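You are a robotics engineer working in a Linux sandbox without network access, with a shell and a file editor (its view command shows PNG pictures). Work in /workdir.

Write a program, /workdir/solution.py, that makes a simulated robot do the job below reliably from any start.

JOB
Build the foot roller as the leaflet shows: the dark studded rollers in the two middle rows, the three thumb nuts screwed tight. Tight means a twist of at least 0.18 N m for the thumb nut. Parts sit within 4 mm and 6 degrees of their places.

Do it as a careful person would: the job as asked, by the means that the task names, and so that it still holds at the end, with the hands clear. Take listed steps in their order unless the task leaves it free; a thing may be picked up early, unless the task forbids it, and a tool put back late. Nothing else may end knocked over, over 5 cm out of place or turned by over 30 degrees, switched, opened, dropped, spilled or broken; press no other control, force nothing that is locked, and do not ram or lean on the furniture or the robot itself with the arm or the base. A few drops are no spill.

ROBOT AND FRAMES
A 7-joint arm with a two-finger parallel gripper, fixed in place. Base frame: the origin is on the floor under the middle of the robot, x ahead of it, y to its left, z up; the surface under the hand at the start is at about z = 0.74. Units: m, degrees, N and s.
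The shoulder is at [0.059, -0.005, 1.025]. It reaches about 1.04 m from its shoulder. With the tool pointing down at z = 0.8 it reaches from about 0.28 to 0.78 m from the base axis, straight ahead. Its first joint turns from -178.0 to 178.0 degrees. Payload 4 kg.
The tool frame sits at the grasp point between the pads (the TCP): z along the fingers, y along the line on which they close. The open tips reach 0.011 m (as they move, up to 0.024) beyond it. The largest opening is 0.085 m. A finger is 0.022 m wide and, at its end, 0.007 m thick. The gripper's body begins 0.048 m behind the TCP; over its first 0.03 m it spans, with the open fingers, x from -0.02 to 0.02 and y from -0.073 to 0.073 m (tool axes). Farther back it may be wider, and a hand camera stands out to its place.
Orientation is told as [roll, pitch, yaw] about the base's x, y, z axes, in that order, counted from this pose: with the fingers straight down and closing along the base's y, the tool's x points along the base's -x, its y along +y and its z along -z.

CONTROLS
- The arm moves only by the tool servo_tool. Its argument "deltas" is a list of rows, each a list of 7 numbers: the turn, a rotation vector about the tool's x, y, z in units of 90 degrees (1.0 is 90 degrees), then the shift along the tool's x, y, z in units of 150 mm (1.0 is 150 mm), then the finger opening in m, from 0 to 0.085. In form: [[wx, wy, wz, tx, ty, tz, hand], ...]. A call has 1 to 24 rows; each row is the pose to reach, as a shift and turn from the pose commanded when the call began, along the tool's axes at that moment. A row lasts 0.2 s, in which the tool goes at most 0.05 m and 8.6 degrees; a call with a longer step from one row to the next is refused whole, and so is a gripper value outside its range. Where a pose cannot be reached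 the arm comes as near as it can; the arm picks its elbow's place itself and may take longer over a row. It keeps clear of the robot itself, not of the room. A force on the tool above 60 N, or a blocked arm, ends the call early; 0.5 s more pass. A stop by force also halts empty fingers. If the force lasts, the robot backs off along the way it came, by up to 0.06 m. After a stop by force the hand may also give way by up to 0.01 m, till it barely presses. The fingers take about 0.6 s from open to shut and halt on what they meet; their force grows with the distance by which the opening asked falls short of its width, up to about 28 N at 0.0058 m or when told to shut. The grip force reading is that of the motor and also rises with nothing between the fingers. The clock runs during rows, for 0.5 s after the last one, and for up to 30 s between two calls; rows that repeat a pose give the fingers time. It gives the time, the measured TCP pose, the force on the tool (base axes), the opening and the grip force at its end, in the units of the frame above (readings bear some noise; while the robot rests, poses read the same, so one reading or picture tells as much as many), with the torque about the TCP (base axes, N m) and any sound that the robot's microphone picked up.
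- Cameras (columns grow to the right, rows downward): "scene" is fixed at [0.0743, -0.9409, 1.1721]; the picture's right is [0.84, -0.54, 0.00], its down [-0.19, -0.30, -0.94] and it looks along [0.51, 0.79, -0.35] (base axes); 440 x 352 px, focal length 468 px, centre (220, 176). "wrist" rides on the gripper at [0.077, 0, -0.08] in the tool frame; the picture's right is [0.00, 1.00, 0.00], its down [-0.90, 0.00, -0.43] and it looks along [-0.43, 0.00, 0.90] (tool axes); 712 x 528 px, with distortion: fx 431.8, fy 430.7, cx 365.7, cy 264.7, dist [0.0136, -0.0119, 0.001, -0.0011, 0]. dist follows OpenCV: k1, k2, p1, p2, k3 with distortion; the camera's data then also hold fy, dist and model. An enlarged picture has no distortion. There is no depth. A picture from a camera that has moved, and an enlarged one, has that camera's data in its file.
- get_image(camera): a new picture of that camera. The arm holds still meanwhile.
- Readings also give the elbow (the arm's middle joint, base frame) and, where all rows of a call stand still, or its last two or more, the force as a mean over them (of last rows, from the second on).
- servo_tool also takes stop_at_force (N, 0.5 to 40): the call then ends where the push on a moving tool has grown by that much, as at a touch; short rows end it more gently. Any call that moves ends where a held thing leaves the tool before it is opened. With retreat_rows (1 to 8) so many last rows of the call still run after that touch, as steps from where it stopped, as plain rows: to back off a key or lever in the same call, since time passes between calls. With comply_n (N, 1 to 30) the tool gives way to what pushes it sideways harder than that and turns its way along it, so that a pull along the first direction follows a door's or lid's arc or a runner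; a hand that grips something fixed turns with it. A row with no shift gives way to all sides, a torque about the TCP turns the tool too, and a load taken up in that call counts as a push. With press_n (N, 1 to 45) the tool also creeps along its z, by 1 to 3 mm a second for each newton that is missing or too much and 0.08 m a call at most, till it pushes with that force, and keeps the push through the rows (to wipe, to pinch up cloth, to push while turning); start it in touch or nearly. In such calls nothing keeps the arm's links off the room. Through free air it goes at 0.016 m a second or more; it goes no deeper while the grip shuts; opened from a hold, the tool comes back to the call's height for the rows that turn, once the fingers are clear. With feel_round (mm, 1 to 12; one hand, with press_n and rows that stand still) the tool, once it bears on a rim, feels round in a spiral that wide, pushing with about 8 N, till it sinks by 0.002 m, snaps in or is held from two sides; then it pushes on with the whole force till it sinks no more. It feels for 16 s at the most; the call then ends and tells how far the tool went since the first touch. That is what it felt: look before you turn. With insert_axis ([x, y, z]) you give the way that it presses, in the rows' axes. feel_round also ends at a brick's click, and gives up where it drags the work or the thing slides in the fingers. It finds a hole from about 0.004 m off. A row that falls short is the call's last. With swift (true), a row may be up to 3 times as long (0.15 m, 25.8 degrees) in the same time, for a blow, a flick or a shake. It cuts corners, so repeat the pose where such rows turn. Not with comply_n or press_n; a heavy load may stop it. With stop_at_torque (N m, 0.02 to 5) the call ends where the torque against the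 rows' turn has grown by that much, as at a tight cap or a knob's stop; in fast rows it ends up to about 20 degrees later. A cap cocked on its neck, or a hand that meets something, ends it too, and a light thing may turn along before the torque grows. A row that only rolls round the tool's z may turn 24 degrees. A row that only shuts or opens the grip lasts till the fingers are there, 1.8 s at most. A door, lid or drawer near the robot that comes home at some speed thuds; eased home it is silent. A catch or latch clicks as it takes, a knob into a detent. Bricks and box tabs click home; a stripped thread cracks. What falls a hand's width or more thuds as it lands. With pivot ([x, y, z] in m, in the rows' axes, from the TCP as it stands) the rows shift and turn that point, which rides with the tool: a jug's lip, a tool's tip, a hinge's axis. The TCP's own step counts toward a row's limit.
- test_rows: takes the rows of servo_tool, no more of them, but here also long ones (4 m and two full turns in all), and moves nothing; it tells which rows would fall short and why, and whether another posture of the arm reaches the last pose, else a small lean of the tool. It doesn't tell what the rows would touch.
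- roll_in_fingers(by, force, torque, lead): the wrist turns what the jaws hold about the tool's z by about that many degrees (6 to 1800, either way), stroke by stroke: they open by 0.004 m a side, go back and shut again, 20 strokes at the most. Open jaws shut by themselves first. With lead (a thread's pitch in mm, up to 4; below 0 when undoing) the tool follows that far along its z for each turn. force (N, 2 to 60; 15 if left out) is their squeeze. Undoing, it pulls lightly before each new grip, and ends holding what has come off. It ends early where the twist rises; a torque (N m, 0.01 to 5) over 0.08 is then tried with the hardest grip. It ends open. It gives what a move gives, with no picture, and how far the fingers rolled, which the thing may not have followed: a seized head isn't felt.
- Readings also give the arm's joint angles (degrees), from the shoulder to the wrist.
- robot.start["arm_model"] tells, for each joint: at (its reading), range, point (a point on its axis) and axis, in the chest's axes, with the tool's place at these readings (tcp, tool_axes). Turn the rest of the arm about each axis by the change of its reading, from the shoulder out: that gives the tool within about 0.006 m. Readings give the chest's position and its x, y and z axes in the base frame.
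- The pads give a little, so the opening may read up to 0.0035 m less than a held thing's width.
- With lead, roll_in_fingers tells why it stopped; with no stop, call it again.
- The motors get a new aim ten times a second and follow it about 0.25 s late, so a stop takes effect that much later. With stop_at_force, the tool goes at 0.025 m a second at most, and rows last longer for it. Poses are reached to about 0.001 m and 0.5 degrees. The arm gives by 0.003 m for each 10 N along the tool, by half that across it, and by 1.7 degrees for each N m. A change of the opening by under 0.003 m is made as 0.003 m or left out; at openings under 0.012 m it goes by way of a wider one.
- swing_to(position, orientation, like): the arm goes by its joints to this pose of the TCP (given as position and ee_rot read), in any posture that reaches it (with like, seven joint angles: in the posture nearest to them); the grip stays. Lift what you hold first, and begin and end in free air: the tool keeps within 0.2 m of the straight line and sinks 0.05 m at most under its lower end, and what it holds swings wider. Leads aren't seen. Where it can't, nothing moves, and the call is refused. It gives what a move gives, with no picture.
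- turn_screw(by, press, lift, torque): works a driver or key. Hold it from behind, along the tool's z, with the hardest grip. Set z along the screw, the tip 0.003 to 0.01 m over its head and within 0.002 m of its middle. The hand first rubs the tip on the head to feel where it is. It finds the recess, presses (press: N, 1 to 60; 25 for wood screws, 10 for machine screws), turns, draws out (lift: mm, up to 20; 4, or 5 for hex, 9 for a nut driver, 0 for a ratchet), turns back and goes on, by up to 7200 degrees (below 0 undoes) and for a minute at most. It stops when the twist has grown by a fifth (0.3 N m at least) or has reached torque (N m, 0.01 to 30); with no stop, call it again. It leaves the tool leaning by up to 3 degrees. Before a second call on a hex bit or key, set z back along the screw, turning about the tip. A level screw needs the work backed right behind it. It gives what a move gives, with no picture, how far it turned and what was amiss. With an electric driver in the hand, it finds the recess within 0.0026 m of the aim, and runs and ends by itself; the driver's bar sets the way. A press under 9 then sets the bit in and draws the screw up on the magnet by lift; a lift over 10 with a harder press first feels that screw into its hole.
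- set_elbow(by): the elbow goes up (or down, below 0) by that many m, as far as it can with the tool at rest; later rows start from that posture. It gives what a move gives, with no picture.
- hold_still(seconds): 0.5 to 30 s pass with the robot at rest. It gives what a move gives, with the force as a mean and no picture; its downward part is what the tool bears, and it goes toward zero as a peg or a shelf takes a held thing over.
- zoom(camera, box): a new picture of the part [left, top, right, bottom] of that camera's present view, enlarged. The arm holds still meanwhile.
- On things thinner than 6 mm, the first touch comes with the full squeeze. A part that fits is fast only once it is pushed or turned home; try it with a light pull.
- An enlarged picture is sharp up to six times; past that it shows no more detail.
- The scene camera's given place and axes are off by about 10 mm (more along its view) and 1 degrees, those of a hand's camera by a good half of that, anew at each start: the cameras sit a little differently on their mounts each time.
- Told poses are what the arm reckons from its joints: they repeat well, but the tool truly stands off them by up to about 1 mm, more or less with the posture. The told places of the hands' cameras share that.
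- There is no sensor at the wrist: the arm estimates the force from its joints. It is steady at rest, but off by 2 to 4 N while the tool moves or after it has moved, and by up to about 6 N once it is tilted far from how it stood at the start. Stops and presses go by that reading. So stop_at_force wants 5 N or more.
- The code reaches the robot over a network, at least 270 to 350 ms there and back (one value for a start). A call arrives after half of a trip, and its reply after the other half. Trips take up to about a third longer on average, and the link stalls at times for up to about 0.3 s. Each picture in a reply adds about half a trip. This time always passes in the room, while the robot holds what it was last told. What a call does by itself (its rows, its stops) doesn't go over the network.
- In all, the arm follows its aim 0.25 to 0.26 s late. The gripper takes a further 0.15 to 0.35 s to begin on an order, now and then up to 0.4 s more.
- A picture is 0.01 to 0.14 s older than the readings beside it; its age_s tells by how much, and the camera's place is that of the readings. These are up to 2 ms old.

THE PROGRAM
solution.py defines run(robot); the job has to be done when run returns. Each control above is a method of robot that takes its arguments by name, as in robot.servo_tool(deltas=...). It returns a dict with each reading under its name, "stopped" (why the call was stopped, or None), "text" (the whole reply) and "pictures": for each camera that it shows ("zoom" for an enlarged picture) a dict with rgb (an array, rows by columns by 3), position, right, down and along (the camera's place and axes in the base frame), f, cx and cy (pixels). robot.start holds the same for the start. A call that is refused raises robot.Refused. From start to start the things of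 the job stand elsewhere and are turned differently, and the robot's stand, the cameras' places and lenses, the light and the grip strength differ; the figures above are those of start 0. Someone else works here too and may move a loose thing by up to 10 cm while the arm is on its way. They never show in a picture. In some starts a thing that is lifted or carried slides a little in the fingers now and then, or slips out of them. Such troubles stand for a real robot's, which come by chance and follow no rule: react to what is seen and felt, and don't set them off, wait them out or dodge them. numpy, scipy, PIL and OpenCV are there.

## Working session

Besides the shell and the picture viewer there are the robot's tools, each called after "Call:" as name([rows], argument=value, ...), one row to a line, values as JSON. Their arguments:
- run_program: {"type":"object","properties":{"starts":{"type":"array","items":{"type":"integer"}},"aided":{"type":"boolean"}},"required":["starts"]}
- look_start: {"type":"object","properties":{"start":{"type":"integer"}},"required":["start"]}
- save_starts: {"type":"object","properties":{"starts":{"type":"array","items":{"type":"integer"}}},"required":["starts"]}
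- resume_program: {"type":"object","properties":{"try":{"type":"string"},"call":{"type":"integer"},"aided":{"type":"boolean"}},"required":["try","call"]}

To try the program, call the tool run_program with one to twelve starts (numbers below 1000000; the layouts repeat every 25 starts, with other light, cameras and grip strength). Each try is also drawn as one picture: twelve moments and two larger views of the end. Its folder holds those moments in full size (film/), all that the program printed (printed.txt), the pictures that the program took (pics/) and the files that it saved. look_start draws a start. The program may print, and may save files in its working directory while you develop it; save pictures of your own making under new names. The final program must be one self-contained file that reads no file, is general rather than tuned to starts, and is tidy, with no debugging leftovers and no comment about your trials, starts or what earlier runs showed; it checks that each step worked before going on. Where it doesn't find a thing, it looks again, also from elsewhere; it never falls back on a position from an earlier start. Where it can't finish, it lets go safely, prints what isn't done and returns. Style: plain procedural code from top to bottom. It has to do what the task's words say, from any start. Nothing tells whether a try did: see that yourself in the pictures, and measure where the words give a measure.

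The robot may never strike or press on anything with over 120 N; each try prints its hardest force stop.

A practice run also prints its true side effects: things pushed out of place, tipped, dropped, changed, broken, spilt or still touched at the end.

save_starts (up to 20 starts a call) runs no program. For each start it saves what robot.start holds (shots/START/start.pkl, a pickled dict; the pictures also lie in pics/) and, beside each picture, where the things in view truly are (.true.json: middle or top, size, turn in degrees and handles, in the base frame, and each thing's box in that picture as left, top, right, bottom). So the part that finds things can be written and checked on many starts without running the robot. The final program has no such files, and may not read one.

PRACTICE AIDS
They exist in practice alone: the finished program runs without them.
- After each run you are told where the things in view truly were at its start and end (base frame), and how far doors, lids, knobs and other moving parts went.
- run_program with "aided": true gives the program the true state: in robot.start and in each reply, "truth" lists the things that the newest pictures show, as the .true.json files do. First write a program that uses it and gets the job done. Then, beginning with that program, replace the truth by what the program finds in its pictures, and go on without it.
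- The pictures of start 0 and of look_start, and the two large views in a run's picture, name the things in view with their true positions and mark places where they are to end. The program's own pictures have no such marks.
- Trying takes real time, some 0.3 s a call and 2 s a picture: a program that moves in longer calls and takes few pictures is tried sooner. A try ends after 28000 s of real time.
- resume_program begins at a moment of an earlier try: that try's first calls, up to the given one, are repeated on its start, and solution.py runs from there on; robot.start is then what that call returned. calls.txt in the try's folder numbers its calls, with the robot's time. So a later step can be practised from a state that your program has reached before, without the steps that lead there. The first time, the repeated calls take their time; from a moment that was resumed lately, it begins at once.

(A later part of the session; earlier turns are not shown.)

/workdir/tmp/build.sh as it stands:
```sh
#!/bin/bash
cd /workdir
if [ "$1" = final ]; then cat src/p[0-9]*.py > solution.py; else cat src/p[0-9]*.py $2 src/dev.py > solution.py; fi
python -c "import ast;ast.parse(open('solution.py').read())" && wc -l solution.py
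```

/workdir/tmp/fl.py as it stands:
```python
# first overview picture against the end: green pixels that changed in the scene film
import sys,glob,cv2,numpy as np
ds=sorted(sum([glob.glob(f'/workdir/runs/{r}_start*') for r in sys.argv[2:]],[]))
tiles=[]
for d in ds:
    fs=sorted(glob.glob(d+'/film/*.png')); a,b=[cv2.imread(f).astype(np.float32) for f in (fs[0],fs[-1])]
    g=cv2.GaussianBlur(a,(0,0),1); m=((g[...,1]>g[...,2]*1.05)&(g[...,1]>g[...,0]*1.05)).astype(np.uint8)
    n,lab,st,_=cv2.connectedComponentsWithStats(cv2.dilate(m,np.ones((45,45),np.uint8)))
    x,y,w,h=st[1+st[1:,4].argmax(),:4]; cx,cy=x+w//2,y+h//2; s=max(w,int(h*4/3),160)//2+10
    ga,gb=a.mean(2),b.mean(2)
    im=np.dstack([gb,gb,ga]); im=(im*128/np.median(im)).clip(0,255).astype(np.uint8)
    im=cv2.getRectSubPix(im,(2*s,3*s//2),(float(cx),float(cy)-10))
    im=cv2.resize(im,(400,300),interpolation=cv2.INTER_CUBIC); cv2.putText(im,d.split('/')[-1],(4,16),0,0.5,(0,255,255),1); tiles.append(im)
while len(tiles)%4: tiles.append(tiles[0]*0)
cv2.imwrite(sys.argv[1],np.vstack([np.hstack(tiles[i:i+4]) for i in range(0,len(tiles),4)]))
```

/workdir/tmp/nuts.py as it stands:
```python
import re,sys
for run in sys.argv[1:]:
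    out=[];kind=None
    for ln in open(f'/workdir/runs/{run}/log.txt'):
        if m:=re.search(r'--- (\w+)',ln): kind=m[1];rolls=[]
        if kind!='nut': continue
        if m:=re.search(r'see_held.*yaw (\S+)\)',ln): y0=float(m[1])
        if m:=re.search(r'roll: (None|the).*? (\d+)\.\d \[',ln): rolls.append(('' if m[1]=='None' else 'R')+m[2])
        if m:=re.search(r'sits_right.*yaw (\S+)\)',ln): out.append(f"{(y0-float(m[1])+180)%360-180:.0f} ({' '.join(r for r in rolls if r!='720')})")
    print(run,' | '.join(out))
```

View /workdir/tmp/fl45.png

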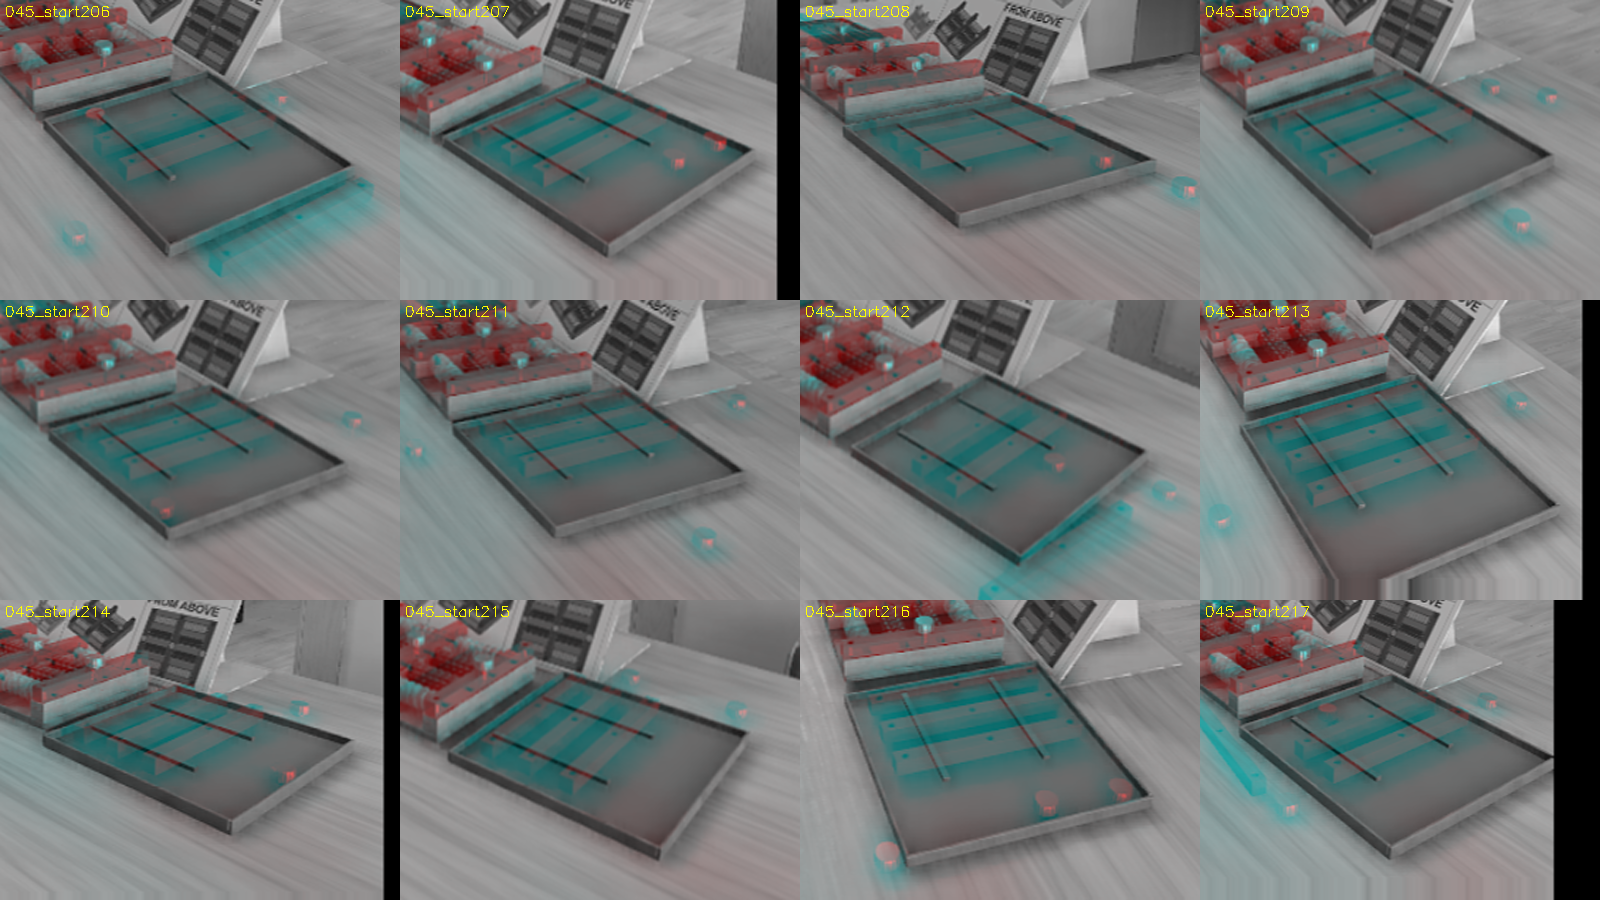

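View /workdir/tmp/fl47.png

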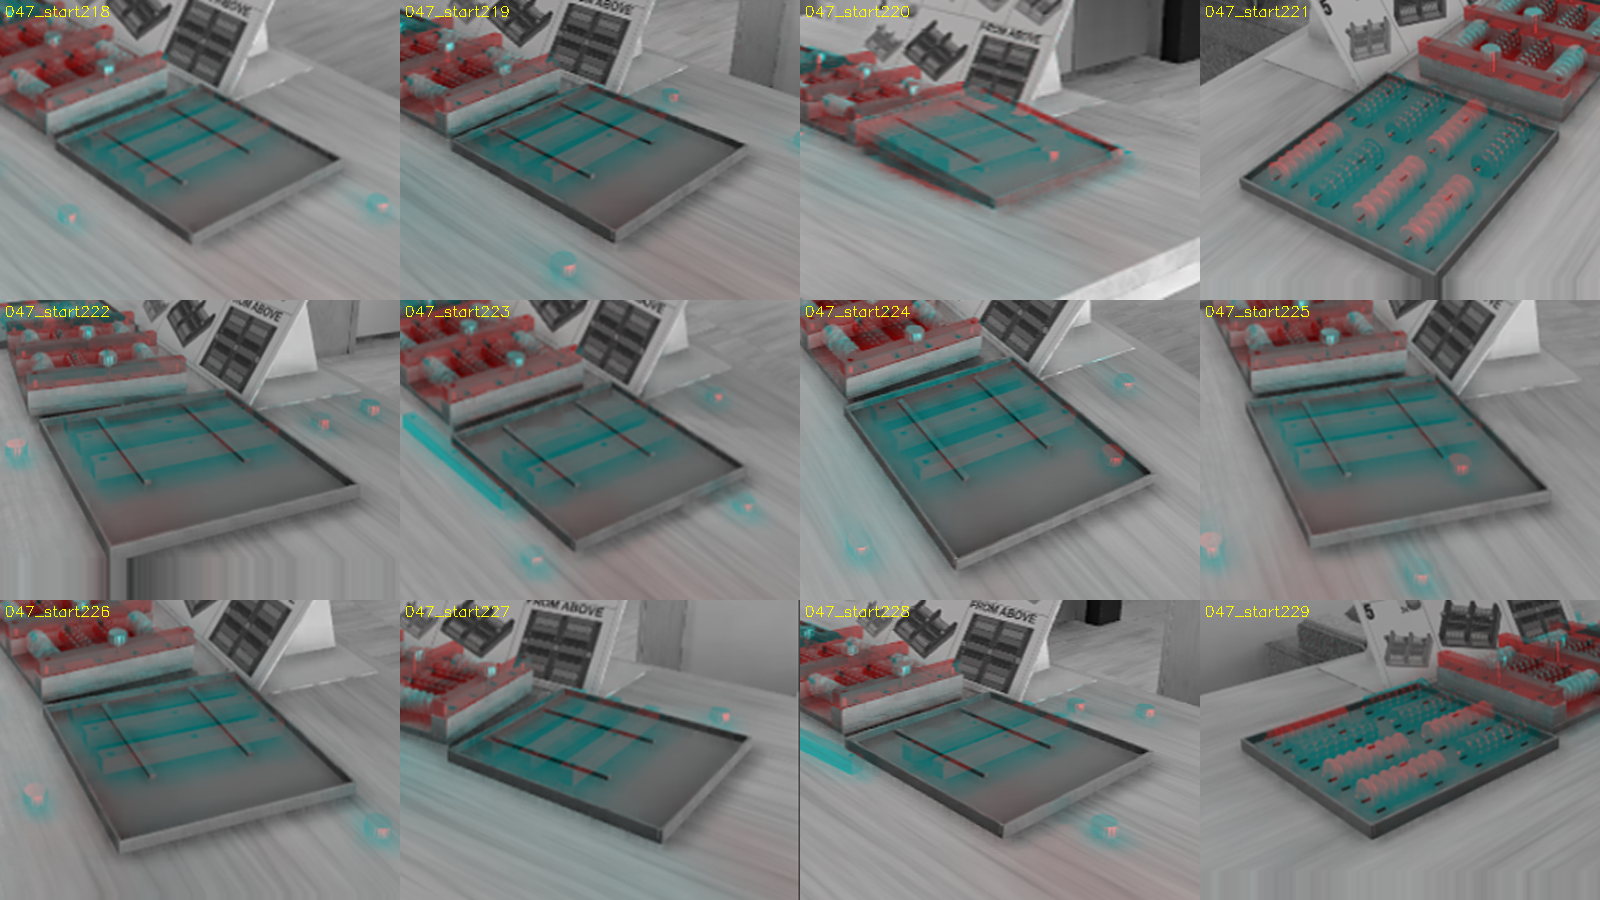

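Call:
run_program(starts=[220,245,270,295], aided=true)

```text
start 220: the program ran to its end; ended at 2244 s after 882 calls; force stops 0; side effects: none; picture: runs/048_start220/film.png
truly, at the start (base frame, m): foot roller frame middle [0.643, -0.013, 0.774], turned -92.0 degrees; ribbed roller middle [0.562, 0.352, 0.762], turned -90.0 degrees; ribbed roller middle [0.625, 0.224, 0.762], turned -90.0 degrees; studded roller middle [0.562, 0.224, 0.762], turned -90.0 degrees; studded roller middle [0.687, 0.352, 0.762], turned -90.0 degrees; studded roller middle [0.687, 0.224, 0.762], turned -90.0 degrees; studded roller middle [0.749, 0.224, 0.762], turned -90.0 degrees; ribbed roller middle [0.625, 0.352, 0.762], turned -90.0 degrees; ribbed roller middle [0.749, 0.352, 0.762], turned -90.0 degrees; cover rail middle [0.655, -0.202, 0.762], turned -90.0 degrees; cover rail middle [0.655, -0.254, 0.762], turned -90.0 degrees; cover rail middle [0.655, -0.306, 0.762], turned -90.0 degrees; thumb nut middle [0.486, -0.053, 0.748], turned 96.0 degrees; thumb nut middle [0.697, -0.351, 0.754], turned -33.0 degrees; thumb nut middle [0.771, -0.402, 0.754], turned -81.0 degrees; roller tray middle [0.655, 0.288, 0.748], turned -90.0 degrees
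truly, at the end (base frame, m): foot roller frame middle [0.643, -0.013, 0.774], turned -92.0 degrees; ribbed roller middle [0.563, -0.07, 0.773], turned -92.0 degrees; ribbed roller middle [0.567, 0.048, 0.773], turned -92.0 degrees; studded roller middle [0.619, 0.046, 0.773], turned -92.0 degrees; studded roller middle [0.668, -0.074, 0.773], turned -92.0 degrees; studded roller middle [0.672, 0.044, 0.773], turned -92.0 degrees; studded roller middle [0.615, -0.071, 0.773], turned -92.0 degrees; ribbed roller middle [0.719, -0.076, 0.773], turned -92.0 degrees; ribbed roller middle [0.724, 0.043, 0.773], turned -92.0 degrees; cover rail middle [0.647, 0.106, 0.789], turned -92.0 degrees; cover rail middle [0.643, -0.013, 0.789], turned -92.0 degrees; cover rail middle [0.64, -0.132, 0.789], turned -92.0 degrees; thumb nut middle [0.647, 0.105, 0.807], turned 80.0 degrees; thumb nut middle [0.643, -0.013, 0.807], turned -53.0 degrees; thumb nut middle [0.639, -0.132, 0.807], turned -108.0 degrees; cover rail tray middle [0.654, -0.292, 0.748], turned -90.0 degrees
The foot roller is built.
notes: travel@252 insert@252 travel@309 insert@309 travel@395 insert@395 pick@779 | pics 115 calls 882 cpu 164

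start 245: the program ran to its end; ended at 1866 s after 694 calls; force stops 0; side effects: none; picture: runs/048_start245/film.png
truly, at the start (base frame, m): foot roller frame middle [0.643, -0.013, 0.774], turned -92.0 degrees; ribbed roller middle [0.562, 0.352, 0.762], turned -90.0 degrees; ribbed roller middle [0.624, 0.224, 0.762], turned -90.0 degrees; studded roller middle [0.562, 0.224, 0.762], turned -90.0 degrees; studded roller middle [0.687, 0.352, 0.762], turned -90.0 degrees; studded roller middle [0.686, 0.224, 0.762], turned -90.0 degrees; studded roller middle [0.748, 0.224, 0.762], turned -90.0 degrees; ribbed roller middle [0.624, 0.352, 0.762], turned -90.0 degrees; ribbed roller middle [0.749, 0.352, 0.762], turned -90.0 degrees; cover rail middle [0.655, -0.202, 0.762], turned -90.0 degrees; cover rail middle [0.655, -0.254, 0.762], turned -90.0 degrees; cover rail middle [0.655, -0.306, 0.762], turned -90.0 degrees; thumb nut middle [0.486, -0.053, 0.748], turned 97.0 degrees; thumb nut middle [0.697, -0.351, 0.754], turned -33.0 degrees; thumb nut middle [0.771, -0.401, 0.754], turned -81.0 degrees; roller tray middle [0.655, 0.288, 0.748], turned -90.0 degrees
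truly, at the end (base frame, m): foot roller frame middle [0.643, -0.014, 0.774], turned -92.0 degrees; ribbed roller middle [0.563, -0.071, 0.773], turned -92.0 degrees; ribbed roller middle [0.568, 0.048, 0.773], turned -92.0 degrees; studded roller middle [0.619, 0.046, 0.773], turned -92.0 degrees; studded roller middle [0.668, -0.073, 0.773], turned -92.0 degrees; studded roller middle [0.67, 0.045, 0.773], turned -92.0 degrees; studded roller middle [0.615, -0.072, 0.773], turned -92.0 degrees; ribbed roller middle [0.72, -0.076, 0.773], turned -92.0 degrees; ribbed roller middle [0.723, 0.042, 0.773], turned -92.0 degrees; cover rail middle [0.647, 0.105, 0.789], turned -92.0 degrees; cover rail middle [0.643, -0.014, 0.789], turned -92.0 degrees; cover rail middle [0.64, -0.132, 0.789], turned -92.0 degrees; thumb nut middle [0.647, 0.105, 0.807], turned 76.0 degrees; thumb nut middle [0.643, -0.014, 0.807], turned -53.0 degrees; thumb nut middle [0.639, -0.132, 0.807], turned -106.0 degrees; cover rail tray middle [0.655, -0.292, 0.748], turned -90.0 degrees
The foot roller is built.
notes: pick@212 | pics 78 calls 694 cpu 97

start 270: the program ran to its end; ended at 2064 s after 806 calls; force stops 0; side effects: none; picture: runs/048_start270/film.png
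truly, at the start (base frame, m): foot roller frame middle [0.643, -0.013, 0.774], turned -92.0 degrees; ribbed roller middle [0.562, 0.352, 0.762], turned -90.0 degrees; ribbed roller middle [0.625, 0.224, 0.762], turned -90.0 degrees; studded roller middle [0.562, 0.224, 0.762], turned -90.0 degrees; studded roller middle [0.687, 0.352, 0.762], turned -90.0 degrees; studded roller middle [0.687, 0.224, 0.762], turned -90.0 degrees; studded roller middle [0.749, 0.224, 0.762], turned -90.0 degrees; ribbed roller middle [0.625, 0.352, 0.762], turned -90.0 degrees; ribbed roller middle [0.749, 0.352, 0.762], turned -90.0 degrees; cover rail middle [0.655, -0.202, 0.762], turned -90.0 degrees; cover rail middle [0.655, -0.254, 0.762], turned -90.0 degrees; cover rail middle [0.655, -0.306, 0.762], turned -90.0 degrees; thumb nut middle [0.486, -0.053, 0.748], turned 96.0 degrees; thumb nut middle [0.697, -0.351, 0.754], turned -33.0 degrees; thumb nut middle [0.771, -0.402, 0.754], turned -81.0 degrees; roller tray middle [0.655, 0.288, 0.748], turned -90.0 degrees
truly, at the end (base frame, m): foot roller frame middle [0.643, -0.013, 0.774], turned -92.0 degrees; ribbed roller middle [0.563, -0.07, 0.773], turned -92.0 degrees; ribbed roller middle [0.567, 0.048, 0.773], turned -92.0 degrees; studded roller middle [0.62, 0.046, 0.773], turned -92.0 degrees; studded roller middle [0.667, -0.073, 0.773], turned -92.0 degrees; studded roller middle [0.671, 0.045, 0.773], turned -92.0 degrees; studded roller middle [0.615, -0.072, 0.773], turned -92.0 degrees; ribbed roller middle [0.719, -0.076, 0.773], turned -92.0 degrees; ribbed roller middle [0.723, 0.043, 0.773], turned -92.0 degrees; cover rail middle [0.647, 0.106, 0.789], turned -92.0 degrees; cover rail middle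 [0.643, -0.013, 0.789], turned -92.0 degrees; cover rail middle [0.639, -0.132, 0.789], turned -92.0 degrees; thumb nut middle [0.647, 0.105, 0.807], turned 80.0 degrees; thumb nut middle [0.643, -0.013, 0.807], turned -41.0 degrees; thumb nut middle [0.639, -0.132, 0.807], turned -103.0 degrees; cover rail tray middle [0.654, -0.292, 0.748], turned -90.0 degrees
The foot roller is built.
notes: travel@154 insert@154 travel@276 insert@276 pick@576 | pics 100 calls 806 cpu 136

start 295: the program ran to its end; ended at 1823 s after 691 calls; force stops 0; side effects: none; picture: runs/048_start295/film.png
truly, at the start (base frame, m): foot roller frame middle [0.643, -0.013, 0.774], turned -92.0 degrees; ribbed roller middle [0.562, 0.352, 0.762], turned -90.0 degrees; ribbed roller middle [0.625, 0.224, 0.762], turned -90.0 degrees; studded roller middle [0.562, 0.224, 0.762], turned -90.0 degrees; studded roller middle [0.687, 0.352, 0.762], turned -90.0 degrees; studded roller middle [0.687, 0.224, 0.762], turned -90.0 degrees; studded roller middle [0.749, 0.224, 0.762], turned -90.0 degrees; ribbed roller middle [0.625, 0.352, 0.762], turned -90.0 degrees; ribbed roller middle [0.749, 0.352, 0.762], turned -90.0 degrees; cover rail middle [0.655, -0.202, 0.762], turned -90.0 degrees; cover rail middle [0.655, -0.254, 0.762], turned -90.0 degrees; cover rail middle [0.655, -0.306, 0.762], turned -90.0 degrees; thumb nut middle [0.486, -0.053, 0.748], turned 96.0 degrees; thumb nut middle [0.697, -0.351, 0.754], turned -33.0 degrees; thumb nut middle [0.771, -0.402, 0.754], turned -81.0 degrees; roller tray middle [0.655, 0.288, 0.748], turned -90.0 degrees
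truly, at the end (base frame, m): foot roller frame middle [0.643, -0.012, 0.774], turned -92.0 degrees; ribbed roller middle [0.564, -0.069, 0.773], turned -92.0 degrees; ribbed roller middle [0.568, 0.048, 0.773], turned -92.0 degrees; studded roller middle [0.619, 0.047, 0.773], turned -92.0 degrees; studded roller middle [0.668, -0.073, 0.773], turned -92.0 degrees; studded roller middle [0.671, 0.046, 0.773], turned -92.0 degrees; studded roller middle [0.616, -0.071, 0.773], turned -92.0 degrees; ribbed roller middle [0.72, -0.074, 0.773], turned -91.0 degrees; ribbed roller middle [0.723, 0.044, 0.773], turned -92.0 degrees; cover rail middle [0.647, 0.107, 0.789], turned -92.0 degrees; cover rail middle [0.643, -0.012, 0.789], turned -92.0 degrees; cover rail middle [0.64, -0.131, 0.789], turned -92.0 degrees; thumb nut middle [0.647, 0.106, 0.807], turned 77.0 degrees; thumb nut middle [0.643, -0.012, 0.807], turned -53.0 degrees; thumb nut middle [0.64, -0.131, 0.807], turned 168.0 degrees; cover rail tray middle [0.654, -0.293, 0.748], turned -90.0 degrees
The foot roller is built.
notes: travel@255 insert@255 travel@585 | pics 79 calls 691 cpu 98
```

```bash
cd /workdir && for s in 220 245 270 295; do echo "== $s"; awk '/--- nut/{n++} n>=3' runs/048_start$s/log.txt | grep -v "roll:" | sed 's/  */ /g' | cut -c1-190 | head -22; done; python tmp/nuts.py 048_start220 048_start245 048_start270 048_start295
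```

```text
== 220
[700 1686] --- nut [ 0. -119. 67.5]
[705 1698] see_again True v90 [ 771.7 -401.5 755.2] err [0.7 0.5 1.2] (tilt 0 yaw -81.0) tool [ 767.5 -397.4 812.4] y141 l24 j[-24. 67. 10. 40. -6. 49. -10.] 
[716 1715] pick False w 0.0252 [ 768.6 -397.9 813.2] y141 l24 firm False 
[716 1715] build_in None 
[720 1728] STOP servo_tool in row 7: the force on the tool ch [0.4265, -0.31, 0.7762] [0.0, 0.0, 0.7] 0.0252
[722 1732] put_aside None [ 426.5 -309.9 805.9] y141 l24 
[751 1785] survey v97 missing [0, 0, 0, 0] least merit 0.76 
[760 1805] examine None v100 at [ 430. -310.] -> nut[ 429.1 -312.4 749. ] ax[ -0. 5. 100.] zz1.00 m0.65/0.64 err [ 0.1 -0.4 1. ] (tilt 0 yaw -81.0) cpu9
[760 1805] take_stock None missing [0, 0, 0, 0] cpu13
[760 1805] --- nut [ 0. -119. 67.5]
[768 1836] see_again True v101 [ 430.6 -312.5 749.4] err [ 1.6 -0.5 1.4] (tilt 0 yaw -81.0) tool [ 429. -309.5 799.2] y162 l3 j[-29. 40. 14. 101. -11. 39. 31.] 
[779 1853] STOP servo_tool in row 6: the held thing left the [0.4305, -0.3121, 0.7994] [1.0, -0.5, -2.0] 0.0
[779 1853] pick False w 0.0 [ 430.6 -311.7 799.2] y162 l3 firm True 
[779 1853] build_in None 
[781 1857] put_aside None [ 430.8 -310.7 829.4] y162 l3 
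[810 1912] survey v108 missing [0, 0, 0, 0] least merit 0.79 
[819 1932] examine None v111 at [ 430. -317.] -> nut[ 428. -316.6 749.1] ax[ 1. 5. 100.] zz1.00 m0.66/0.65 err [ 0. -0.6 1.1] (tilt 0 yaw -85.0) cpu10
[819 1932] take_stock None missing [0, 0, 0, 0] cpu14
[819 1932] --- nut [ 0. -119. 67.5]
[827 1965] see_again True v112 [ 429.4 -316.9 748.9] err [ 1.4 -0.9 0.9] (tilt 0 yaw -85.0) tool [ 428.9 -314.6 799.2] y165 l3 j[-31. 40. 13. 99. -9. 40. 33.] 
[840 1988] see_held True v113 slid [ 0.3 -0.4 0.1 0. 0.1 -0. ] m 0.65/0.64 err [ 1. -0.3 0.4] (tilt 2 yaw -86.0) 
[840 1988] see_frame True v113 [ 0.4 0.5 0.2 -0.1 -0.1 -0. ] m 0.52/0.52 err [1.7 1.1 0.6] (tilt 0 yaw -92.0) 
== 245
[570 1427] --- nut [ 0. -119. 67.5]
[575 1439] see_again True v64 [ 771.4 -401.1 755.3] err [ 0.4 -0.1 1.3] (tilt 0 yaw -81.0) tool [ 767.2 -397.2 812.3] y138 l24 j[-24. 67. 11. 41. -5. 49. -13.] 
[586 1456] pick False w 0.0257 [ 767.6 -397. 812.2] y138 l24 firm False 
[586 1456] build_in None 
[590 1470] STOP servo_tool in row 7: the force on the tool ch [0.4263, -0.3088, 0.7761] [-0.2, 0.5, -1.0] 0.0257
[592 1473] put_aside None [ 425.9 -310.2 806.8] y138 l24 
[621 1529] survey v71 missing [0, 0, 0, 0] least merit 0.74 
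[630 1550] examine None v74 at [ 430. -310.] -> nut[ 430.5 -313.5 749.1] ax[ 1. 4. 100.] zz1.00 m0.69/0.69 err [ 0.5 -0.5 1.1] (tilt 0 yaw -81.0) cpu10
[630 1550] take_stock None missing [0, 0, 0, 0] cpu15
[630 1550] --- nut [ 0. -119. 67.5]
[638 1584] see_again True v75 [ 431.2 -313.5 749. ] err [ 1.2 -0.5 1. ] (tilt 0 yaw -81.0) tool [ 430.8 -311.6 800. ] y165 l3 j[-29. 41. 15. 99. -11. 41. 34.] 
[653 1609] see_held True v76 slid [-0. -0.3 -0. 0.1 -0.3 0. ] m 0.64/0.65 err [ 0.9 -0.2 0.1] (tilt 2 yaw -82.0) 
[653 1609] see_frame True v76 [ 0.4 0.5 -0.2 0. -0. -0.1] m 0.54/0.54 err [1.2 0.5 0.4] (tilt 0 yaw -92.0) 
[659 1619] press [-4.2, -1.0, 7.3] [0.6391, -0.1313, 0.834]
[660 1621] insert True [ 639.6 -131.6 834.5] y163 l0 j[ -6. 50. 14. 69. -12. 62. 4.] off [-0.5 -0.7 0.7] 
[665 1628] see_frame True v77 [ 0.1 -0.2 0. -0.1 0. -0. ] m 0.55/0.55 err [1.3 0.4 0.4] (tilt 0 yaw -92.0) 
[689 1856] tighten True 
[691 1858] see_frame True v78 [-0.1 -0.2 -0.2 0.1 0. -0.1] m 0.57/0.57 err [1.2 1.1 0.2] (tilt 0 yaw -92.0) 
[691 1858] sits_right True [-0. -0.8 1.4 -0.5 0.1 -0. ] m 0.67 err [1.5 0.2 0.2] (tilt 0 yaw -106.0) 
== 270
[615 1328] --- nut [ 0. 0. 67.5]
[623 1356] see_again True v82 [ 623.2 -390.9 755. ] err [2.2 0.1 1. ] (tilt 0 yaw -19.0) tool [ 622.5 -386.5 804.2] y177 l2 j[-30. 64. 11. 45. -9. 71. 35.] 
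[638 1382] see_held True v83 slid [-0.4 -0.3 0.2 0. -0. 0. ] m 0.65/0.65 err [ 1.3 0.3 -0.1] (tilt 0 yaw -17.0) 
[638 1382] see_frame True v83 [ 0.5 0.2 0.2 0.1 -0.1 -0. ] m 0.49/0.49 err [1.6 0.8 0.4] (tilt 0 yaw -92.0) 
[644 1392] press [0.7, 1.6, 8.8] [0.6451, -0.0124, 0.8343]
[645 1393] insert True [644.9 -12.3 834.1] y178 l0 j[ 4. 48. 11. 73. -9. 60. 6.] off [-0.1 -0.4 0.6] 
[650 1400] see_frame True v84 [-0.3 0. 0.2 0. -0. 0. ] m 0.47/0.47 err [1.3 0.8 0.6] (tilt 0 yaw -92.0) 
[681 1638] tighten True 
[683 1640] see_frame True v85 [-0. -0.3 -0.3 0. 0. 0. ] m 0.51/0.51 err [1.3 0.5 0.3] (tilt 0 yaw -92.0) 
[683 1640] sits_right True [ 0.7 -0.6 1.7 -0.4 -0.1 -0. ] m 0.69 err [1.3 0.5 0.3] (tilt 0 yaw -41.0) 
[683 1640] --- nut [ 0. -119. 67.5]
[688 1651] see_again True v86 [ 771.7 -401.8 755.4] err [0.7 0.2 1.4] (tilt 0 yaw -81.0) tool [ 766.4 -398.5 812.2] y138 l24 j[-24. 67. 11. 40. -5. 49. -13.] 
[699 1669] pick False w 0.0252 [ 768.2 -398.4 813.2] y138 l24 firm False 
[699 1669] build_in None 
[703 1682] STOP servo_tool in row 7: the force on the tool ch [0.4265, -0.3095, 0.7775] [0.8, -0.3, 4.8] 0.0252
[705 1686] put_aside None [ 426.3 -309.2 806.9] y138 l24 
[734 1741] survey v93 missing [0, 0, 0, 0] least merit 0.79 
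[744 1762] examine None v96 at [ 430. -310.] -> nut[ 429.1 -312.6 749.2] ax[ 0. 4. 100.] zz1.00 m0.67/0.67 err [ 0.1 -0.6 1.2] (tilt 0 yaw -81.0) cpu9
[744 1762] take_stock None missing [0, 0, 0, 0] cpu13
[744 1762] --- nut [ 0. -119. 67.5]
[752 1793] see_again True v97 [ 430.9 -312.9 749.2] err [ 1.9 -0.9 1.2] (tilt 0 yaw -81.0) tool [ 429.6 -311.3 799.7] y165 l2 j[-30. 40. 14. 100. -11. 40. 34.] 
[767 1819] see_held True v98 slid [-0.1 -0.3 0. 0. 0. -0. ] m 0.62/0.61 err [0.9 0. 0.1] (tilt 1 yaw -81.0) 
== 295
[568 1398] --- nut [ 0. -119. 67.5]
[573 1410] see_again True v65 [ 771.5 -401.5 755.5] err [0.5 0.5 1.5] (tilt 0 yaw -81.0) tool [ 767. -396.9 812.2] y141 l24 j[-24. 67. 10. 41. -5. 49. -10.] 
[584 1428] pick False w 0.0256 [ 767.2 -398.6 813.1] y138 l24 firm False 
[584 1428] build_in None 
[585 1430] STOP servo_tool in row 6: the held thing left the [0.7671, -0.3983, 0.861] [0.5, -0.8, 1.9] 0.0
[585 1430] travel False [ 426.2 -308.6 790.9] y138 l24 at [ 767. -398.5 860.8] y138 l24 
[587 1434] put_aside None [ 766.8 -398.2 890.8] y138 l24 
[615 1486] survey v72 missing [0, 0, 0, 0] least merit 0.52 
[625 1506] examine None v75 at [ 556. -373.] -> nut[ 555.5 -370.6 758.9] ax[ 1. -100. -1.] zz-0.01 m0.45/0.45 err [ 0.5 0.4 -0.1] (tilt 90 yaw -180.0) cpu10
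[625 1506] take_stock None missing [0, 0, 0, 0] cpu14
[625 1506] --- nut [ 0. -119. 67.5]
[630 1526] see_again True v76 [ 555.2 -370.9 759.8] err [0.2 0.1 0.8] (tilt 90 yaw -180.0) tool [ 555.9 -387.1 805.6] y91 l24 j[-39. 76. 39. 26. -51. 104. -35.] 
[642 1549] see_held True v77 slid [ 0.3 -0.2 0.4 0. -0. 0. ] m 0.70/0.71 err [0.1 0.5 0.6] (tilt 1 yaw -170.0) 
[642 1549] see_frame True v77 [ 0.3 0.5 -0. -0.1 -0.1 0.2] m 0.51/0.51 err [1.2 0.5 0.6] (tilt 0 yaw -92.0) 
[647 1558] STOP servo_tool in row 9: the force on the tool ch [0.6284, -0.1192, 0.8321] [-2.1, -1.2, 2.1] 0.0256
[648 1559] press [-3.6, -0.1, 2.1] [0.6274, -0.1192, 0.8293]
[649 1561] insert True [ 627.4 -119.5 829.8] y140 l66 j[ 58. 90. 77. 124. -155. 29. 67.] off [-0.8 -0.2 0.4] 
[657 1579] see_frame True v78 [ 0. -0.1 0.2 0. 0.1 0. ] m 0.54/0.54 err [1.2 0.4 0.8] (tilt 0 yaw -92.0) 
[686 1813] tighten True 
[688 1814] see_frame True v79 [ 0.2 0.3 -0.4 0.1 -0. -0. ] m 0.61/0.61 err [1.4 0.6 0.4] (tilt 0 yaw -92.0) 
[688 1814] sits_right True [-0.1 -0.6 1.6 -0.3 0.2 -0. ] m 0.66 err [1.2 0.6 0.2] (tilt 0 yaw 168.0) 
048_start220 18 (R12 R2) | 21 (R13 R2) | 22 (R2 R10)
048_start245 22 (R12 R1) | 22 (R12 R2) | 24 (R2 R2)
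048_start270 18 (R2 R15) | 24 (R11 R2) | 22 (R683 R1)
048_start295 21 (R11 R19) | 21 (R2 R25) | 22 (R2 R1)
```

```bash
cd /workdir && cat src/stress3.py && rm -rf src_v5 && cp -r src src_v5 && tmp/build.sh dev src/stress3.py
```

```text
# ---- dev only: lets go of the carried part somewhere along its way, to practise the recovery
STRESS = SimpleNamespace(rng=None, held=None, left=0, count={}, p=0.75, most=2)
def stress(robot, k):
    rows = np.array(k["deltas"])
    T = STRESS
    if T.rng is None: T.rng = np.random.default_rng(int(robot.start["pictures"]["wrist"]["rgb"].sum()) + 1)
    if not holding() or rows[0, 6] > 0: return robot.servo_tool(**k)
    if T.held is not S.held:
        T.held, n = S.held, len(S.built)
        T.count[n] = T.count.get(n, 0) + 1
        far = norm((S.tool[:3, 3] - S.frame.place[:3, 3])[:2])
        T.left = max(0.04, far + T.rng.uniform(-0.12, 0.2)) if T.count[n] == 1 and T.rng.random() < {"nut": 0.8, "rail": 0.5}.get(S.held.kind, 0.12) else 9
    lengths = np.cumsum(norm(np.diff(np.vstack([np.zeros(3), rows[:, 3:6] * 0.15]), axis=0), axis=1))
    if lengths[-1] < T.left or "stop_at_force" in k and k["stop_at_force"] < 8:
        T.left -= lengths[-1]
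        return robot.servo_tool(**k)
    i = int(np.searchsorted(lengths, T.left))
    rows = rows[:i + 4]
    rows[max(0, i - 1):, 6] = S.width + 0.008
    T.left = 9
    robot.servo_tool(deltas=rows.tolist())
    r = dict(robot.servo_tool(deltas=[[0, 0, 0, 0, 0, 0, S.width + 0.008]] * 2))
    r["gripper_width"], r["stopped"] = 0.0, "stopped STRESS drop"
    return r
1718 solution.py
```

Call:
run_program(starts=[301,307,310,314,316,322], aided=true)

```text
start 301: the program ran to its end; ended at 3661 s after 1457 calls; force stops 0; side effects: none; picture: runs/049_start301/film.png
truly, at the start (base frame, m): foot roller frame middle [0.615, -0.197, 0.774], turned -85.0 degrees; ribbed roller middle [0.552, 0.154, 0.762], turned -90.0 degrees; ribbed roller middle [0.614, 0.026, 0.762], turned -90.0 degrees; studded roller middle [0.552, 0.026, 0.762], turned -90.0 degrees; studded roller middle [0.676, 0.154, 0.762], turned -90.0 degrees; studded roller middle [0.676, 0.026, 0.762], turned -90.0 degrees; studded roller middle [0.738, 0.026, 0.762], turned -90.0 degrees; ribbed roller middle [0.614, 0.154, 0.762], turned -90.0 degrees; ribbed roller middle [0.738, 0.154, 0.762], turned -90.0 degrees; cover rail middle [0.645, -0.4, 0.762], turned -90.0 degrees; cover rail middle [0.645, -0.452, 0.762], turned -90.0 degrees; cover rail middle [0.645, -0.504, 0.762], turned -90.0 degrees; thumb nut middle [0.457, -0.518, 0.748], turned 102.0 degrees; thumb nut middle [0.44, -0.318, 0.748], turned 115.0 degrees; thumb nut middle [0.76, -0.678, 0.748], turned 77.0 degrees; roller tray middle [0.645, 0.09, 0.748], turned -90.0 degrees
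truly, at the end (base frame, m): foot roller frame middle [0.615, -0.197, 0.774], turned -85.0 degrees; ribbed roller middle [0.542, -0.263, 0.773], turned -85.0 degrees; ribbed roller middle [0.532, -0.145, 0.773], turned -85.0 degrees; studded roller middle [0.584, -0.141, 0.773], turned -84.0 degrees; studded roller middle [0.647, -0.253, 0.773], turned -85.0 degrees; studded roller middle [0.636, -0.136, 0.773], turned -85.0 degrees; studded roller middle [0.594, -0.259, 0.773], turned -85.0 degrees; ribbed roller middle [0.699, -0.249, 0.773], turned -85.0 degrees; ribbed roller middle [0.688, -0.131, 0.773], turned -85.0 degrees; cover rail middle [0.605, -0.079, 0.789], turned -85.0 degrees; cover rail middle [0.626, -0.314, 0.789], turned 95.0 degrees; cover rail middle [0.615, -0.196, 0.789], turned -85.0 degrees; thumb nut middle [0.626, -0.315, 0.807], turned -88.0 degrees; thumb nut middle [0.604, -0.079, 0.807], turned 97.0 degrees; thumb nut middle [0.615, -0.197, 0.807], turned 56.0 degrees; roller tray middle [0.645, 0.09, 0.748], turned -90.0 degrees
The foot roller is built.
notes: travel@339 insert@339 pick@389 travel@506 insert@506 plan_grasp@545 pick@612 travel@704 insert@704 travel@824 insert@824 pick@873 pick@934 pick@983 plan_grasp@1087 plan_grasp@1156 plan_grasp@1219 pick@1285 travel@1286 pick@1338 | pics 222 calls 1452 cpu 395

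start 307: the program ran to its end; ended at 1889 s after 719 calls; force stops 0; side effects: none; picture: runs/049_start307/film.png
truly, at the start (base frame, m): foot roller frame middle [0.609, -0.149, 0.774], turned -85.0 degrees; ribbed roller middle [0.552, 0.204, 0.762], turned -90.0 degrees; ribbed roller middle [0.614, 0.076, 0.762], turned -90.0 degrees; studded roller middle [0.552, 0.076, 0.762], turned -90.0 degrees; studded roller middle [0.676, 0.204, 0.762], turned -90.0 degrees; studded roller middle [0.676, 0.076, 0.762], turned -90.0 degrees; studded roller middle [0.738, 0.076, 0.762], turned -90.0 degrees; ribbed roller middle [0.614, 0.204, 0.762], turned -90.0 degrees; ribbed roller middle [0.738, 0.204, 0.762], turned -90.0 degrees; cover rail middle [0.645, -0.35, 0.762], turned -90.0 degrees; cover rail middle [0.645, -0.402, 0.762], turned -90.0 degrees; cover rail middle [0.645, -0.454, 0.762], turned -90.0 degrees; thumb nut middle [0.381, -0.185, 0.748], turned 112.0 degrees; thumb nut middle [0.687, -0.521, 0.754], turned 14.0 degrees; thumb nut middle [0.758, -0.529, 0.754], turned -178.0 degrees; cover rail tray middle [0.645, -0.44, 0.748], turned -90.0 degrees
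truly, at the end (base frame, m): foot roller frame middle [0.609, -0.149, 0.774], turned -85.0 degrees; ribbed roller middle [0.536, -0.215, 0.773], turned -86.0 degrees; ribbed roller middle [0.526, -0.097, 0.773], turned -86.0 degrees; studded roller middle [0.578, -0.092, 0.773], turned -85.0 degrees; studded roller middle [0.639, -0.207, 0.773], turned -85.0 degrees; studded roller middle [0.631, -0.089, 0.773], turned -85.0 degrees; studded roller middle [0.588, -0.211, 0.773], turned -85.0 degrees; ribbed roller middle [0.692, -0.202, 0.773], turned -85.0 degrees; ribbed roller middle [0.682, -0.085, 0.773], turned -85.0 degrees; cover rail middle [0.599, -0.031, 0.789], turned -85.0 degrees; cover rail middle [0.609, -0.149, 0.789], turned -86.0 degrees; cover rail middle [0.619, -0.267, 0.789], turned -85.0 degrees; thumb nut middle [0.599, -0.031, 0.807], turned 80.0 degrees; thumb nut middle [0.609, -0.149, 0.807], turned -8.0 degrees; thumb nut middle [0.618, -0.267, 0.807], turned 157.0 degrees; foot roller leaflet middle [0.877, -0.15, 0.873], turned -90.0 degrees
The foot roller is built.
notes: travel@181 insert@181 travel@460 insert@460 | pics 80 calls 717 cpu 100

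start 310: the program ran to its end; ended at 2864 s after 1158 calls; force stops 0; side effects: none; picture: runs/049_start310/film.png
truly, at the start (base frame, m): foot roller frame middle [0.635, -0.098, 0.774], turned -93.0 degrees; ribbed roller middle [0.563, 0.257, 0.762], turned -92.0 degrees; ribbed roller middle [0.623, 0.127, 0.762], turned -91.0 degrees; studded roller middle [0.56, 0.129, 0.762], turned -91.0 degrees; studded roller middle [0.688, 0.253, 0.762], turned -91.0 degrees; studded roller middle [0.685, 0.126, 0.762], turned -91.0 degrees; studded roller middle [0.747, 0.124, 0.762], turned -91.0 degrees; ribbed roller middle [0.626, 0.255, 0.762], turned -91.0 degrees; ribbed roller middle [0.75, 0.252, 0.762], turned -91.0 degrees; cover rail middle [0.643, -0.3, 0.762], turned -91.0 degrees; cover rail middle [0.642, -0.352, 0.762], turned -91.0 degrees; cover rail middle [0.641, -0.404, 0.762], turned -91.0 degrees; thumb nut middle [0.523, -0.48, 0.754], turned -116.0 degrees; thumb nut middle [0.414, -0.23, 0.748], turned -9.0 degrees; thumb nut middle [0.872, -0.44, 0.748], turned -51.0 degrees; roller tray middle [0.655, 0.19, 0.748], turned -91.0 degrees
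truly, at the end (base frame, m): foot roller frame middle [0.635, -0.098, 0.774], turned -94.0 degrees; ribbed roller middle [0.553, -0.152, 0.773], turned -94.0 degrees; ribbed roller middle [0.561, -0.035, 0.773], turned -93.0 degrees; studded roller middle [0.613, -0.037, 0.773], turned -94.0 degrees; studded roller middle [0.658, -0.159, 0.773], turned -94.0 degrees; studded roller middle [0.664, -0.041, 0.773], turned -93.0 degrees; studded roller middle [0.605, -0.154, 0.773], turned -94.0 degrees; ribbed roller middle [0.71, -0.162, 0.773], turned -93.0 degrees; ribbed roller middle [0.717, -0.044, 0.773], turned -94.0 degrees; cover rail middle [0.642, 0.021, 0.789], turned -94.0 degrees; cover rail middle [0.635, -0.097, 0.789], turned -93.0 degrees; cover rail middle [0.628, -0.216, 0.789], turned -93.0 degrees; thumb nut middle [0.635, -0.098, 0.807], turned -134.0 degrees; thumb nut middle [0.642, 0.021, 0.807], turned 84.0 degrees; thumb nut middle [0.628, -0.216, 0.807], turned -26.0 degrees; foot roller leaflet middle [0.881, -0.105, 0.873], turned -91.0 degrees
The foot roller is built.
notes: pick@54 pick@205 travel@292 insert@292 pick@336 pick@379 travel@658 insert@658 pick@709 travel@839 insert@839 pick@894 travel@1027 insert@1027 | pics 168 calls 1154 cpu 248

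start 314: the program ran to its end; ended at 2174 s after 807 calls; force stops 0; side effects: none; picture: runs/049_start314/film.png
truly, at the start (base frame, m): foot roller frame middle [0.646, -0.198, 0.774], turned -88.0 degrees; ribbed roller middle [0.552, 0.154, 0.762], turned -90.0 degrees; ribbed roller middle [0.614, 0.026, 0.762], turned -90.0 degrees; studded roller middle [0.552, 0.026, 0.762], turned -90.0 degrees; studded roller middle [0.676, 0.154, 0.762], turned -90.0 degrees; studded roller middle [0.676, 0.026, 0.762], turned -90.0 degrees; studded roller middle [0.738, 0.026, 0.762], turned -90.0 degrees; ribbed roller middle [0.614, 0.154, 0.762], turned -90.0 degrees; ribbed roller middle [0.738, 0.154, 0.762], turned -90.0 degrees; cover rail middle [0.645, -0.4, 0.762], turned -90.0 degrees; cover rail middle [0.645, -0.452, 0.762], turned -90.0 degrees; cover rail middle [0.645, -0.504, 0.762], turned -90.0 degrees; thumb nut middle [0.396, -0.248, 0.748], turned 93.0 degrees; thumb nut middle [0.636, -0.603, 0.754], turned 178.0 degrees; thumb nut middle [0.841, -0.52, 0.748], turned -54.0 degrees; roller tray middle [0.645, 0.09, 0.748], turned -90.0 degrees
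truly, at the end (base frame, m): foot roller frame middle [0.646, -0.198, 0.774], turned -88.0 degrees; ribbed roller middle [0.57, -0.259, 0.773], turned -88.0 degrees; ribbed roller middle [0.567, -0.141, 0.773], turned -88.0 degrees; studded roller middle [0.623, -0.258, 0.773], turned -88.0 degrees; studded roller middle [0.675, -0.257, 0.773], turned -88.0 degrees; studded roller middle [0.618, -0.14, 0.773], turned -88.0 degrees; studded roller middle [0.67, -0.139, 0.773], turned -88.0 degrees; ribbed roller middle [0.726, -0.255, 0.773], turned -88.0 degrees; ribbed roller middle [0.723, -0.137, 0.773], turned -88.0 degrees; cover rail middle [0.643, -0.079, 0.789], turned -88.0 degrees; cover rail middle [0.646, -0.198, 0.789], turned -88.0 degrees; cover rail middle [0.65, -0.316, 0.789], turned -88.0 degrees; thumb nut middle [0.643, -0.08, 0.807], turned -56.0 degrees; thumb nut middle [0.65, -0.317, 0.807], turned 157.0 degrees; thumb nut middle [0.646, -0.198, 0.807], turned -73.0 degrees; roller tray middle [0.645, 0.09, 0.748], turned -90.0 degrees
The foot roller is built.
notes: travel@57 insert@57 travel@336 insert@336 travel@491 insert@491 pick@546 | pics 97 calls 804 cpu 144

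start 316: the program ran to its end; ended at 2661 s after 1062 calls; force stops 0; side effects: none; picture: runs/049_start316/film.png
truly, at the start (base frame, m): foot roller frame middle [0.635, -0.046, 0.774], turned -92.0 degrees; ribbed roller middle [0.552, 0.304, 0.762], turned -90.0 degrees; ribbed roller middle [0.614, 0.176, 0.762], turned -90.0 degrees; studded roller middle [0.552, 0.176, 0.762], turned -90.0 degrees; studded roller middle [0.676, 0.304, 0.762], turned -90.0 degrees; studded roller middle [0.676, 0.176, 0.762], turned -90.0 degrees; studded roller middle [0.738, 0.176, 0.762], turned -90.0 degrees; ribbed roller middle [0.614, 0.304, 0.762], turned -90.0 degrees; ribbed roller middle [0.738, 0.304, 0.762], turned -90.0 degrees; cover rail middle [0.645, -0.25, 0.762], turned -90.0 degrees; cover rail middle [0.645, -0.302, 0.762], turned -90.0 degrees; cover rail middle [0.645, -0.354, 0.762], turned -90.0 degrees; thumb nut middle [0.495, -0.459, 0.748], turned 105.0 degrees; thumb nut middle [0.668, -0.446, 0.754], turned 26.0 degrees; thumb nut middle [0.75, -0.452, 0.754], turned 57.0 degrees
truly, at the end (base frame, m): foot roller frame middle [0.635, -0.046, 0.774], turned -92.0 degrees; ribbed roller middle [0.556, -0.102, 0.773], turned -92.0 degrees; ribbed roller middle [0.559, 0.016, 0.773], turned -92.0 degrees; studded roller middle [0.612, 0.014, 0.773], turned -92.0 degrees; studded roller middle [0.66, -0.106, 0.773], turned -92.0 degrees; studded roller middle [0.664, 0.011, 0.773], turned -92.0 degrees; studded roller middle [0.608, -0.104, 0.773], turned -92.0 degrees; ribbed roller middle [0.712, -0.108, 0.773], turned -92.0 degrees; ribbed roller middle [0.715, 0.01, 0.773], turned -92.0 degrees; cover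 rail middle [0.632, -0.164, 0.789], turned 88.0 degrees; cover rail middle [0.64, 0.073, 0.789], turned -92.0 degrees; cover rail middle [0.636, -0.046, 0.789], turned -92.0 degrees; thumb nut middle [0.632, -0.164, 0.807], turned 135.0 degrees; thumb nut middle [0.639, 0.073, 0.807], turned -6.0 degrees; thumb nut middle [0.635, -0.046, 0.807], turned 36.0 degrees; foot roller leaflet middle [0.878, -0.05, 0.873], turned -90.0 degrees
The foot roller is built.
notes: travel@90 insert@90 travel@360 insert@360 travel@452 insert@452 plan_grasp@491 plan_grasp@527 plan_grasp@558 insert@626 pick@719 pick@839 travel@960 insert@960 | pics 146 calls 1060 cpu 243

start 322: the program ran to its end; ended at 2353 s after 894 calls; force stops 0; side effects: none; picture: runs/049_start322/film.png
truly, at the start (base frame, m): foot roller frame middle [0.625, -0.103, 0.774], turned -94.0 degrees; ribbed roller middle [0.552, 0.254, 0.762], turned -90.0 degrees; ribbed roller middle [0.614, 0.126, 0.762], turned -90.0 degrees; studded roller middle [0.552, 0.126, 0.762], turned -90.0 degrees; studded roller middle [0.676, 0.254, 0.762], turned -90.0 degrees; studded roller middle [0.676, 0.126, 0.762], turned -90.0 degrees; studded roller middle [0.738, 0.126, 0.762], turned -90.0 degrees; ribbed roller middle [0.614, 0.254, 0.762], turned -90.0 degrees; ribbed roller middle [0.738, 0.254, 0.762], turned -90.0 degrees; cover rail middle [0.645, -0.3, 0.762], turned -90.0 degrees; cover rail middle [0.645, -0.352, 0.762], turned -90.0 degrees; cover rail middle [0.645, -0.404, 0.762], turned -90.0 degrees; thumb nut middle [0.471, -0.313, 0.748], turned -103.0 degrees; thumb nut middle [0.845, -0.381, 0.748], turned 131.0 degrees; thumb nut middle [0.931, -0.372, 0.748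], turned -48.0 degrees; cover rail tray middle [0.645, -0.39, 0.748], turned -90.0 degrees
truly, at the end (base frame, m): foot roller frame middle [0.626, -0.103, 0.774], turned -94.0 degrees; ribbed roller middle [0.544, -0.156, 0.773], turned -94.0 degrees; ribbed roller middle [0.552, -0.037, 0.773], turned -95.0 degrees; studded roller middle [0.604, -0.043, 0.773], turned -94.0 degrees; studded roller middle [0.648, -0.164, 0.773], turned -94.0 degrees; studded roller middle [0.656, -0.046, 0.773], turned -94.0 degrees; studded roller middle [0.596, -0.159, 0.773], turned -94.0 degrees; ribbed roller middle [0.7, -0.168, 0.773], turned -94.0 degrees; ribbed roller middle [0.708, -0.051, 0.773], turned -95.0 degrees; cover rail middle [0.634, 0.015, 0.789], turned -94.0 degrees; cover rail middle [0.626, -0.103, 0.789], turned -95.0 degrees; cover rail middle [0.617, -0.22, 0.789], turned -94.0 degrees; thumb nut middle [0.634, 0.015, 0.807], turned -2.0 degrees; thumb nut middle [0.626, -0.103, 0.807], turned 108.0 degrees; thumb nut middle [0.617, -0.221, 0.807], turned -66.0 degrees; foot roller leaflet middle [0.878, -0.1, 0.873], turned -90.0 degrees
The foot roller is built.
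notes: travel@88 insert@88 travel@372 insert@372 travel@527 insert@527 pick@586 pick@636 | pics 113 calls 891 cpu 187
```

```bash
cd /workdir && grep -c "STRESS\|drop " runs/049_*/log.txt; python tmp/nuts.py 049_start301 049_start307 049_start310 049_start314 049_start316 049_start322; grep -h "pick False" runs/049_*/log.txt | sed 's/  */ /g' | cut -c1-90; python tmp/fl.py tmp/fl49.png 049 048; tmp/build.sh final; awk 'length>120' solution.py; md5sum solution.py; cp solution.py tmp/solution_v5.py
```

```text
runs/049_start301/log.txt:5
runs/049_start307/log.txt:2
runs/049_start310/log.txt:4
runs/049_start314/log.txt:3
runs/049_start316/log.txt:2
runs/049_start322/log.txt:3
[389 758] pick False w 0.0199 [ 630.1 -276.2 866. ] y-175 l1 firm False 
[612 1270] pick False w 0.0199 [ 462.4 -350.4 815.6] y-178 l4 firm False 
[873 2030] pick False w 0.0359 [ 619.1 -229.3 847.6] y150 l20 firm False cpu5
[934 2176] pick False w 0.0363 [ 618.7 -230.1 841.8] y42 l20 firm False cpu22
[983 2295] pick False w 0.0363 [ 620.4 -230.2 847.3] y150 l16 firm False 
[1285 3123] pick False w 0.0229 [ 611.1 -248.2 818.9] y-174 l45 firm False 
[1338 3235] pick False w 0.0248 [ 610.8 -248.4 818.6] y-175 l45 firm False 
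[ 54 126] pick False w 0.0 [560.4 128.7 810.9] y-91 l0 firm True 
[205 415] pick False w 0.0427 [689.4 254.8 810.8] y-91 l0 firm True 
[336 695] pick False w 0.0425 [623.9 124.6 812.7] y-92 l5 firm True 
[379 796] pick False w 0.0415 [623.9 124.1 812.5] y87 l6 firm True 
[709 1423] pick False w 0.0252 [451.9 -92.2 798.6] y-159 l47 firm False 
[894 1987] pick False w 0.0252 [ 632. -148.5 817.4] y176 l0 firm False 
[546 1095] pick False w 0.0252 [ 486.4 -151.1 799.5] y175 l46 firm False 
[719 1441] pick False w 0.0 [ 664.7 -437.9 805.9] y114 l46 firm True 
[839 1859] pick False w 0.0 [ 745.6 -444.2 805.9] y102 l48 firm True 
[586 1165] pick False w 0.026 [ 510.7 -252.7 799.2] y-94 l48 firm False 
[636 1300] pick False w 0.0359 [ 820.4 -361.3 812.6] y-110 l33 firm False 
1605 solution.py
65cf471532a2d7382069414b61ce96da  solution.pyTraceback (most recent call last):
  File "/workdir/tmp/nuts.py", line 9, in <module>
    if m:=re.search(r'sits_right.*yaw (\S+)\)',ln): out.append(f"{(y0-float(m[1])+180)%360-180:.0f} ({' '.join(r for r in rolls if r!='720')})")
                                                                   ^^
NameError: name 'y0' is not defined
```

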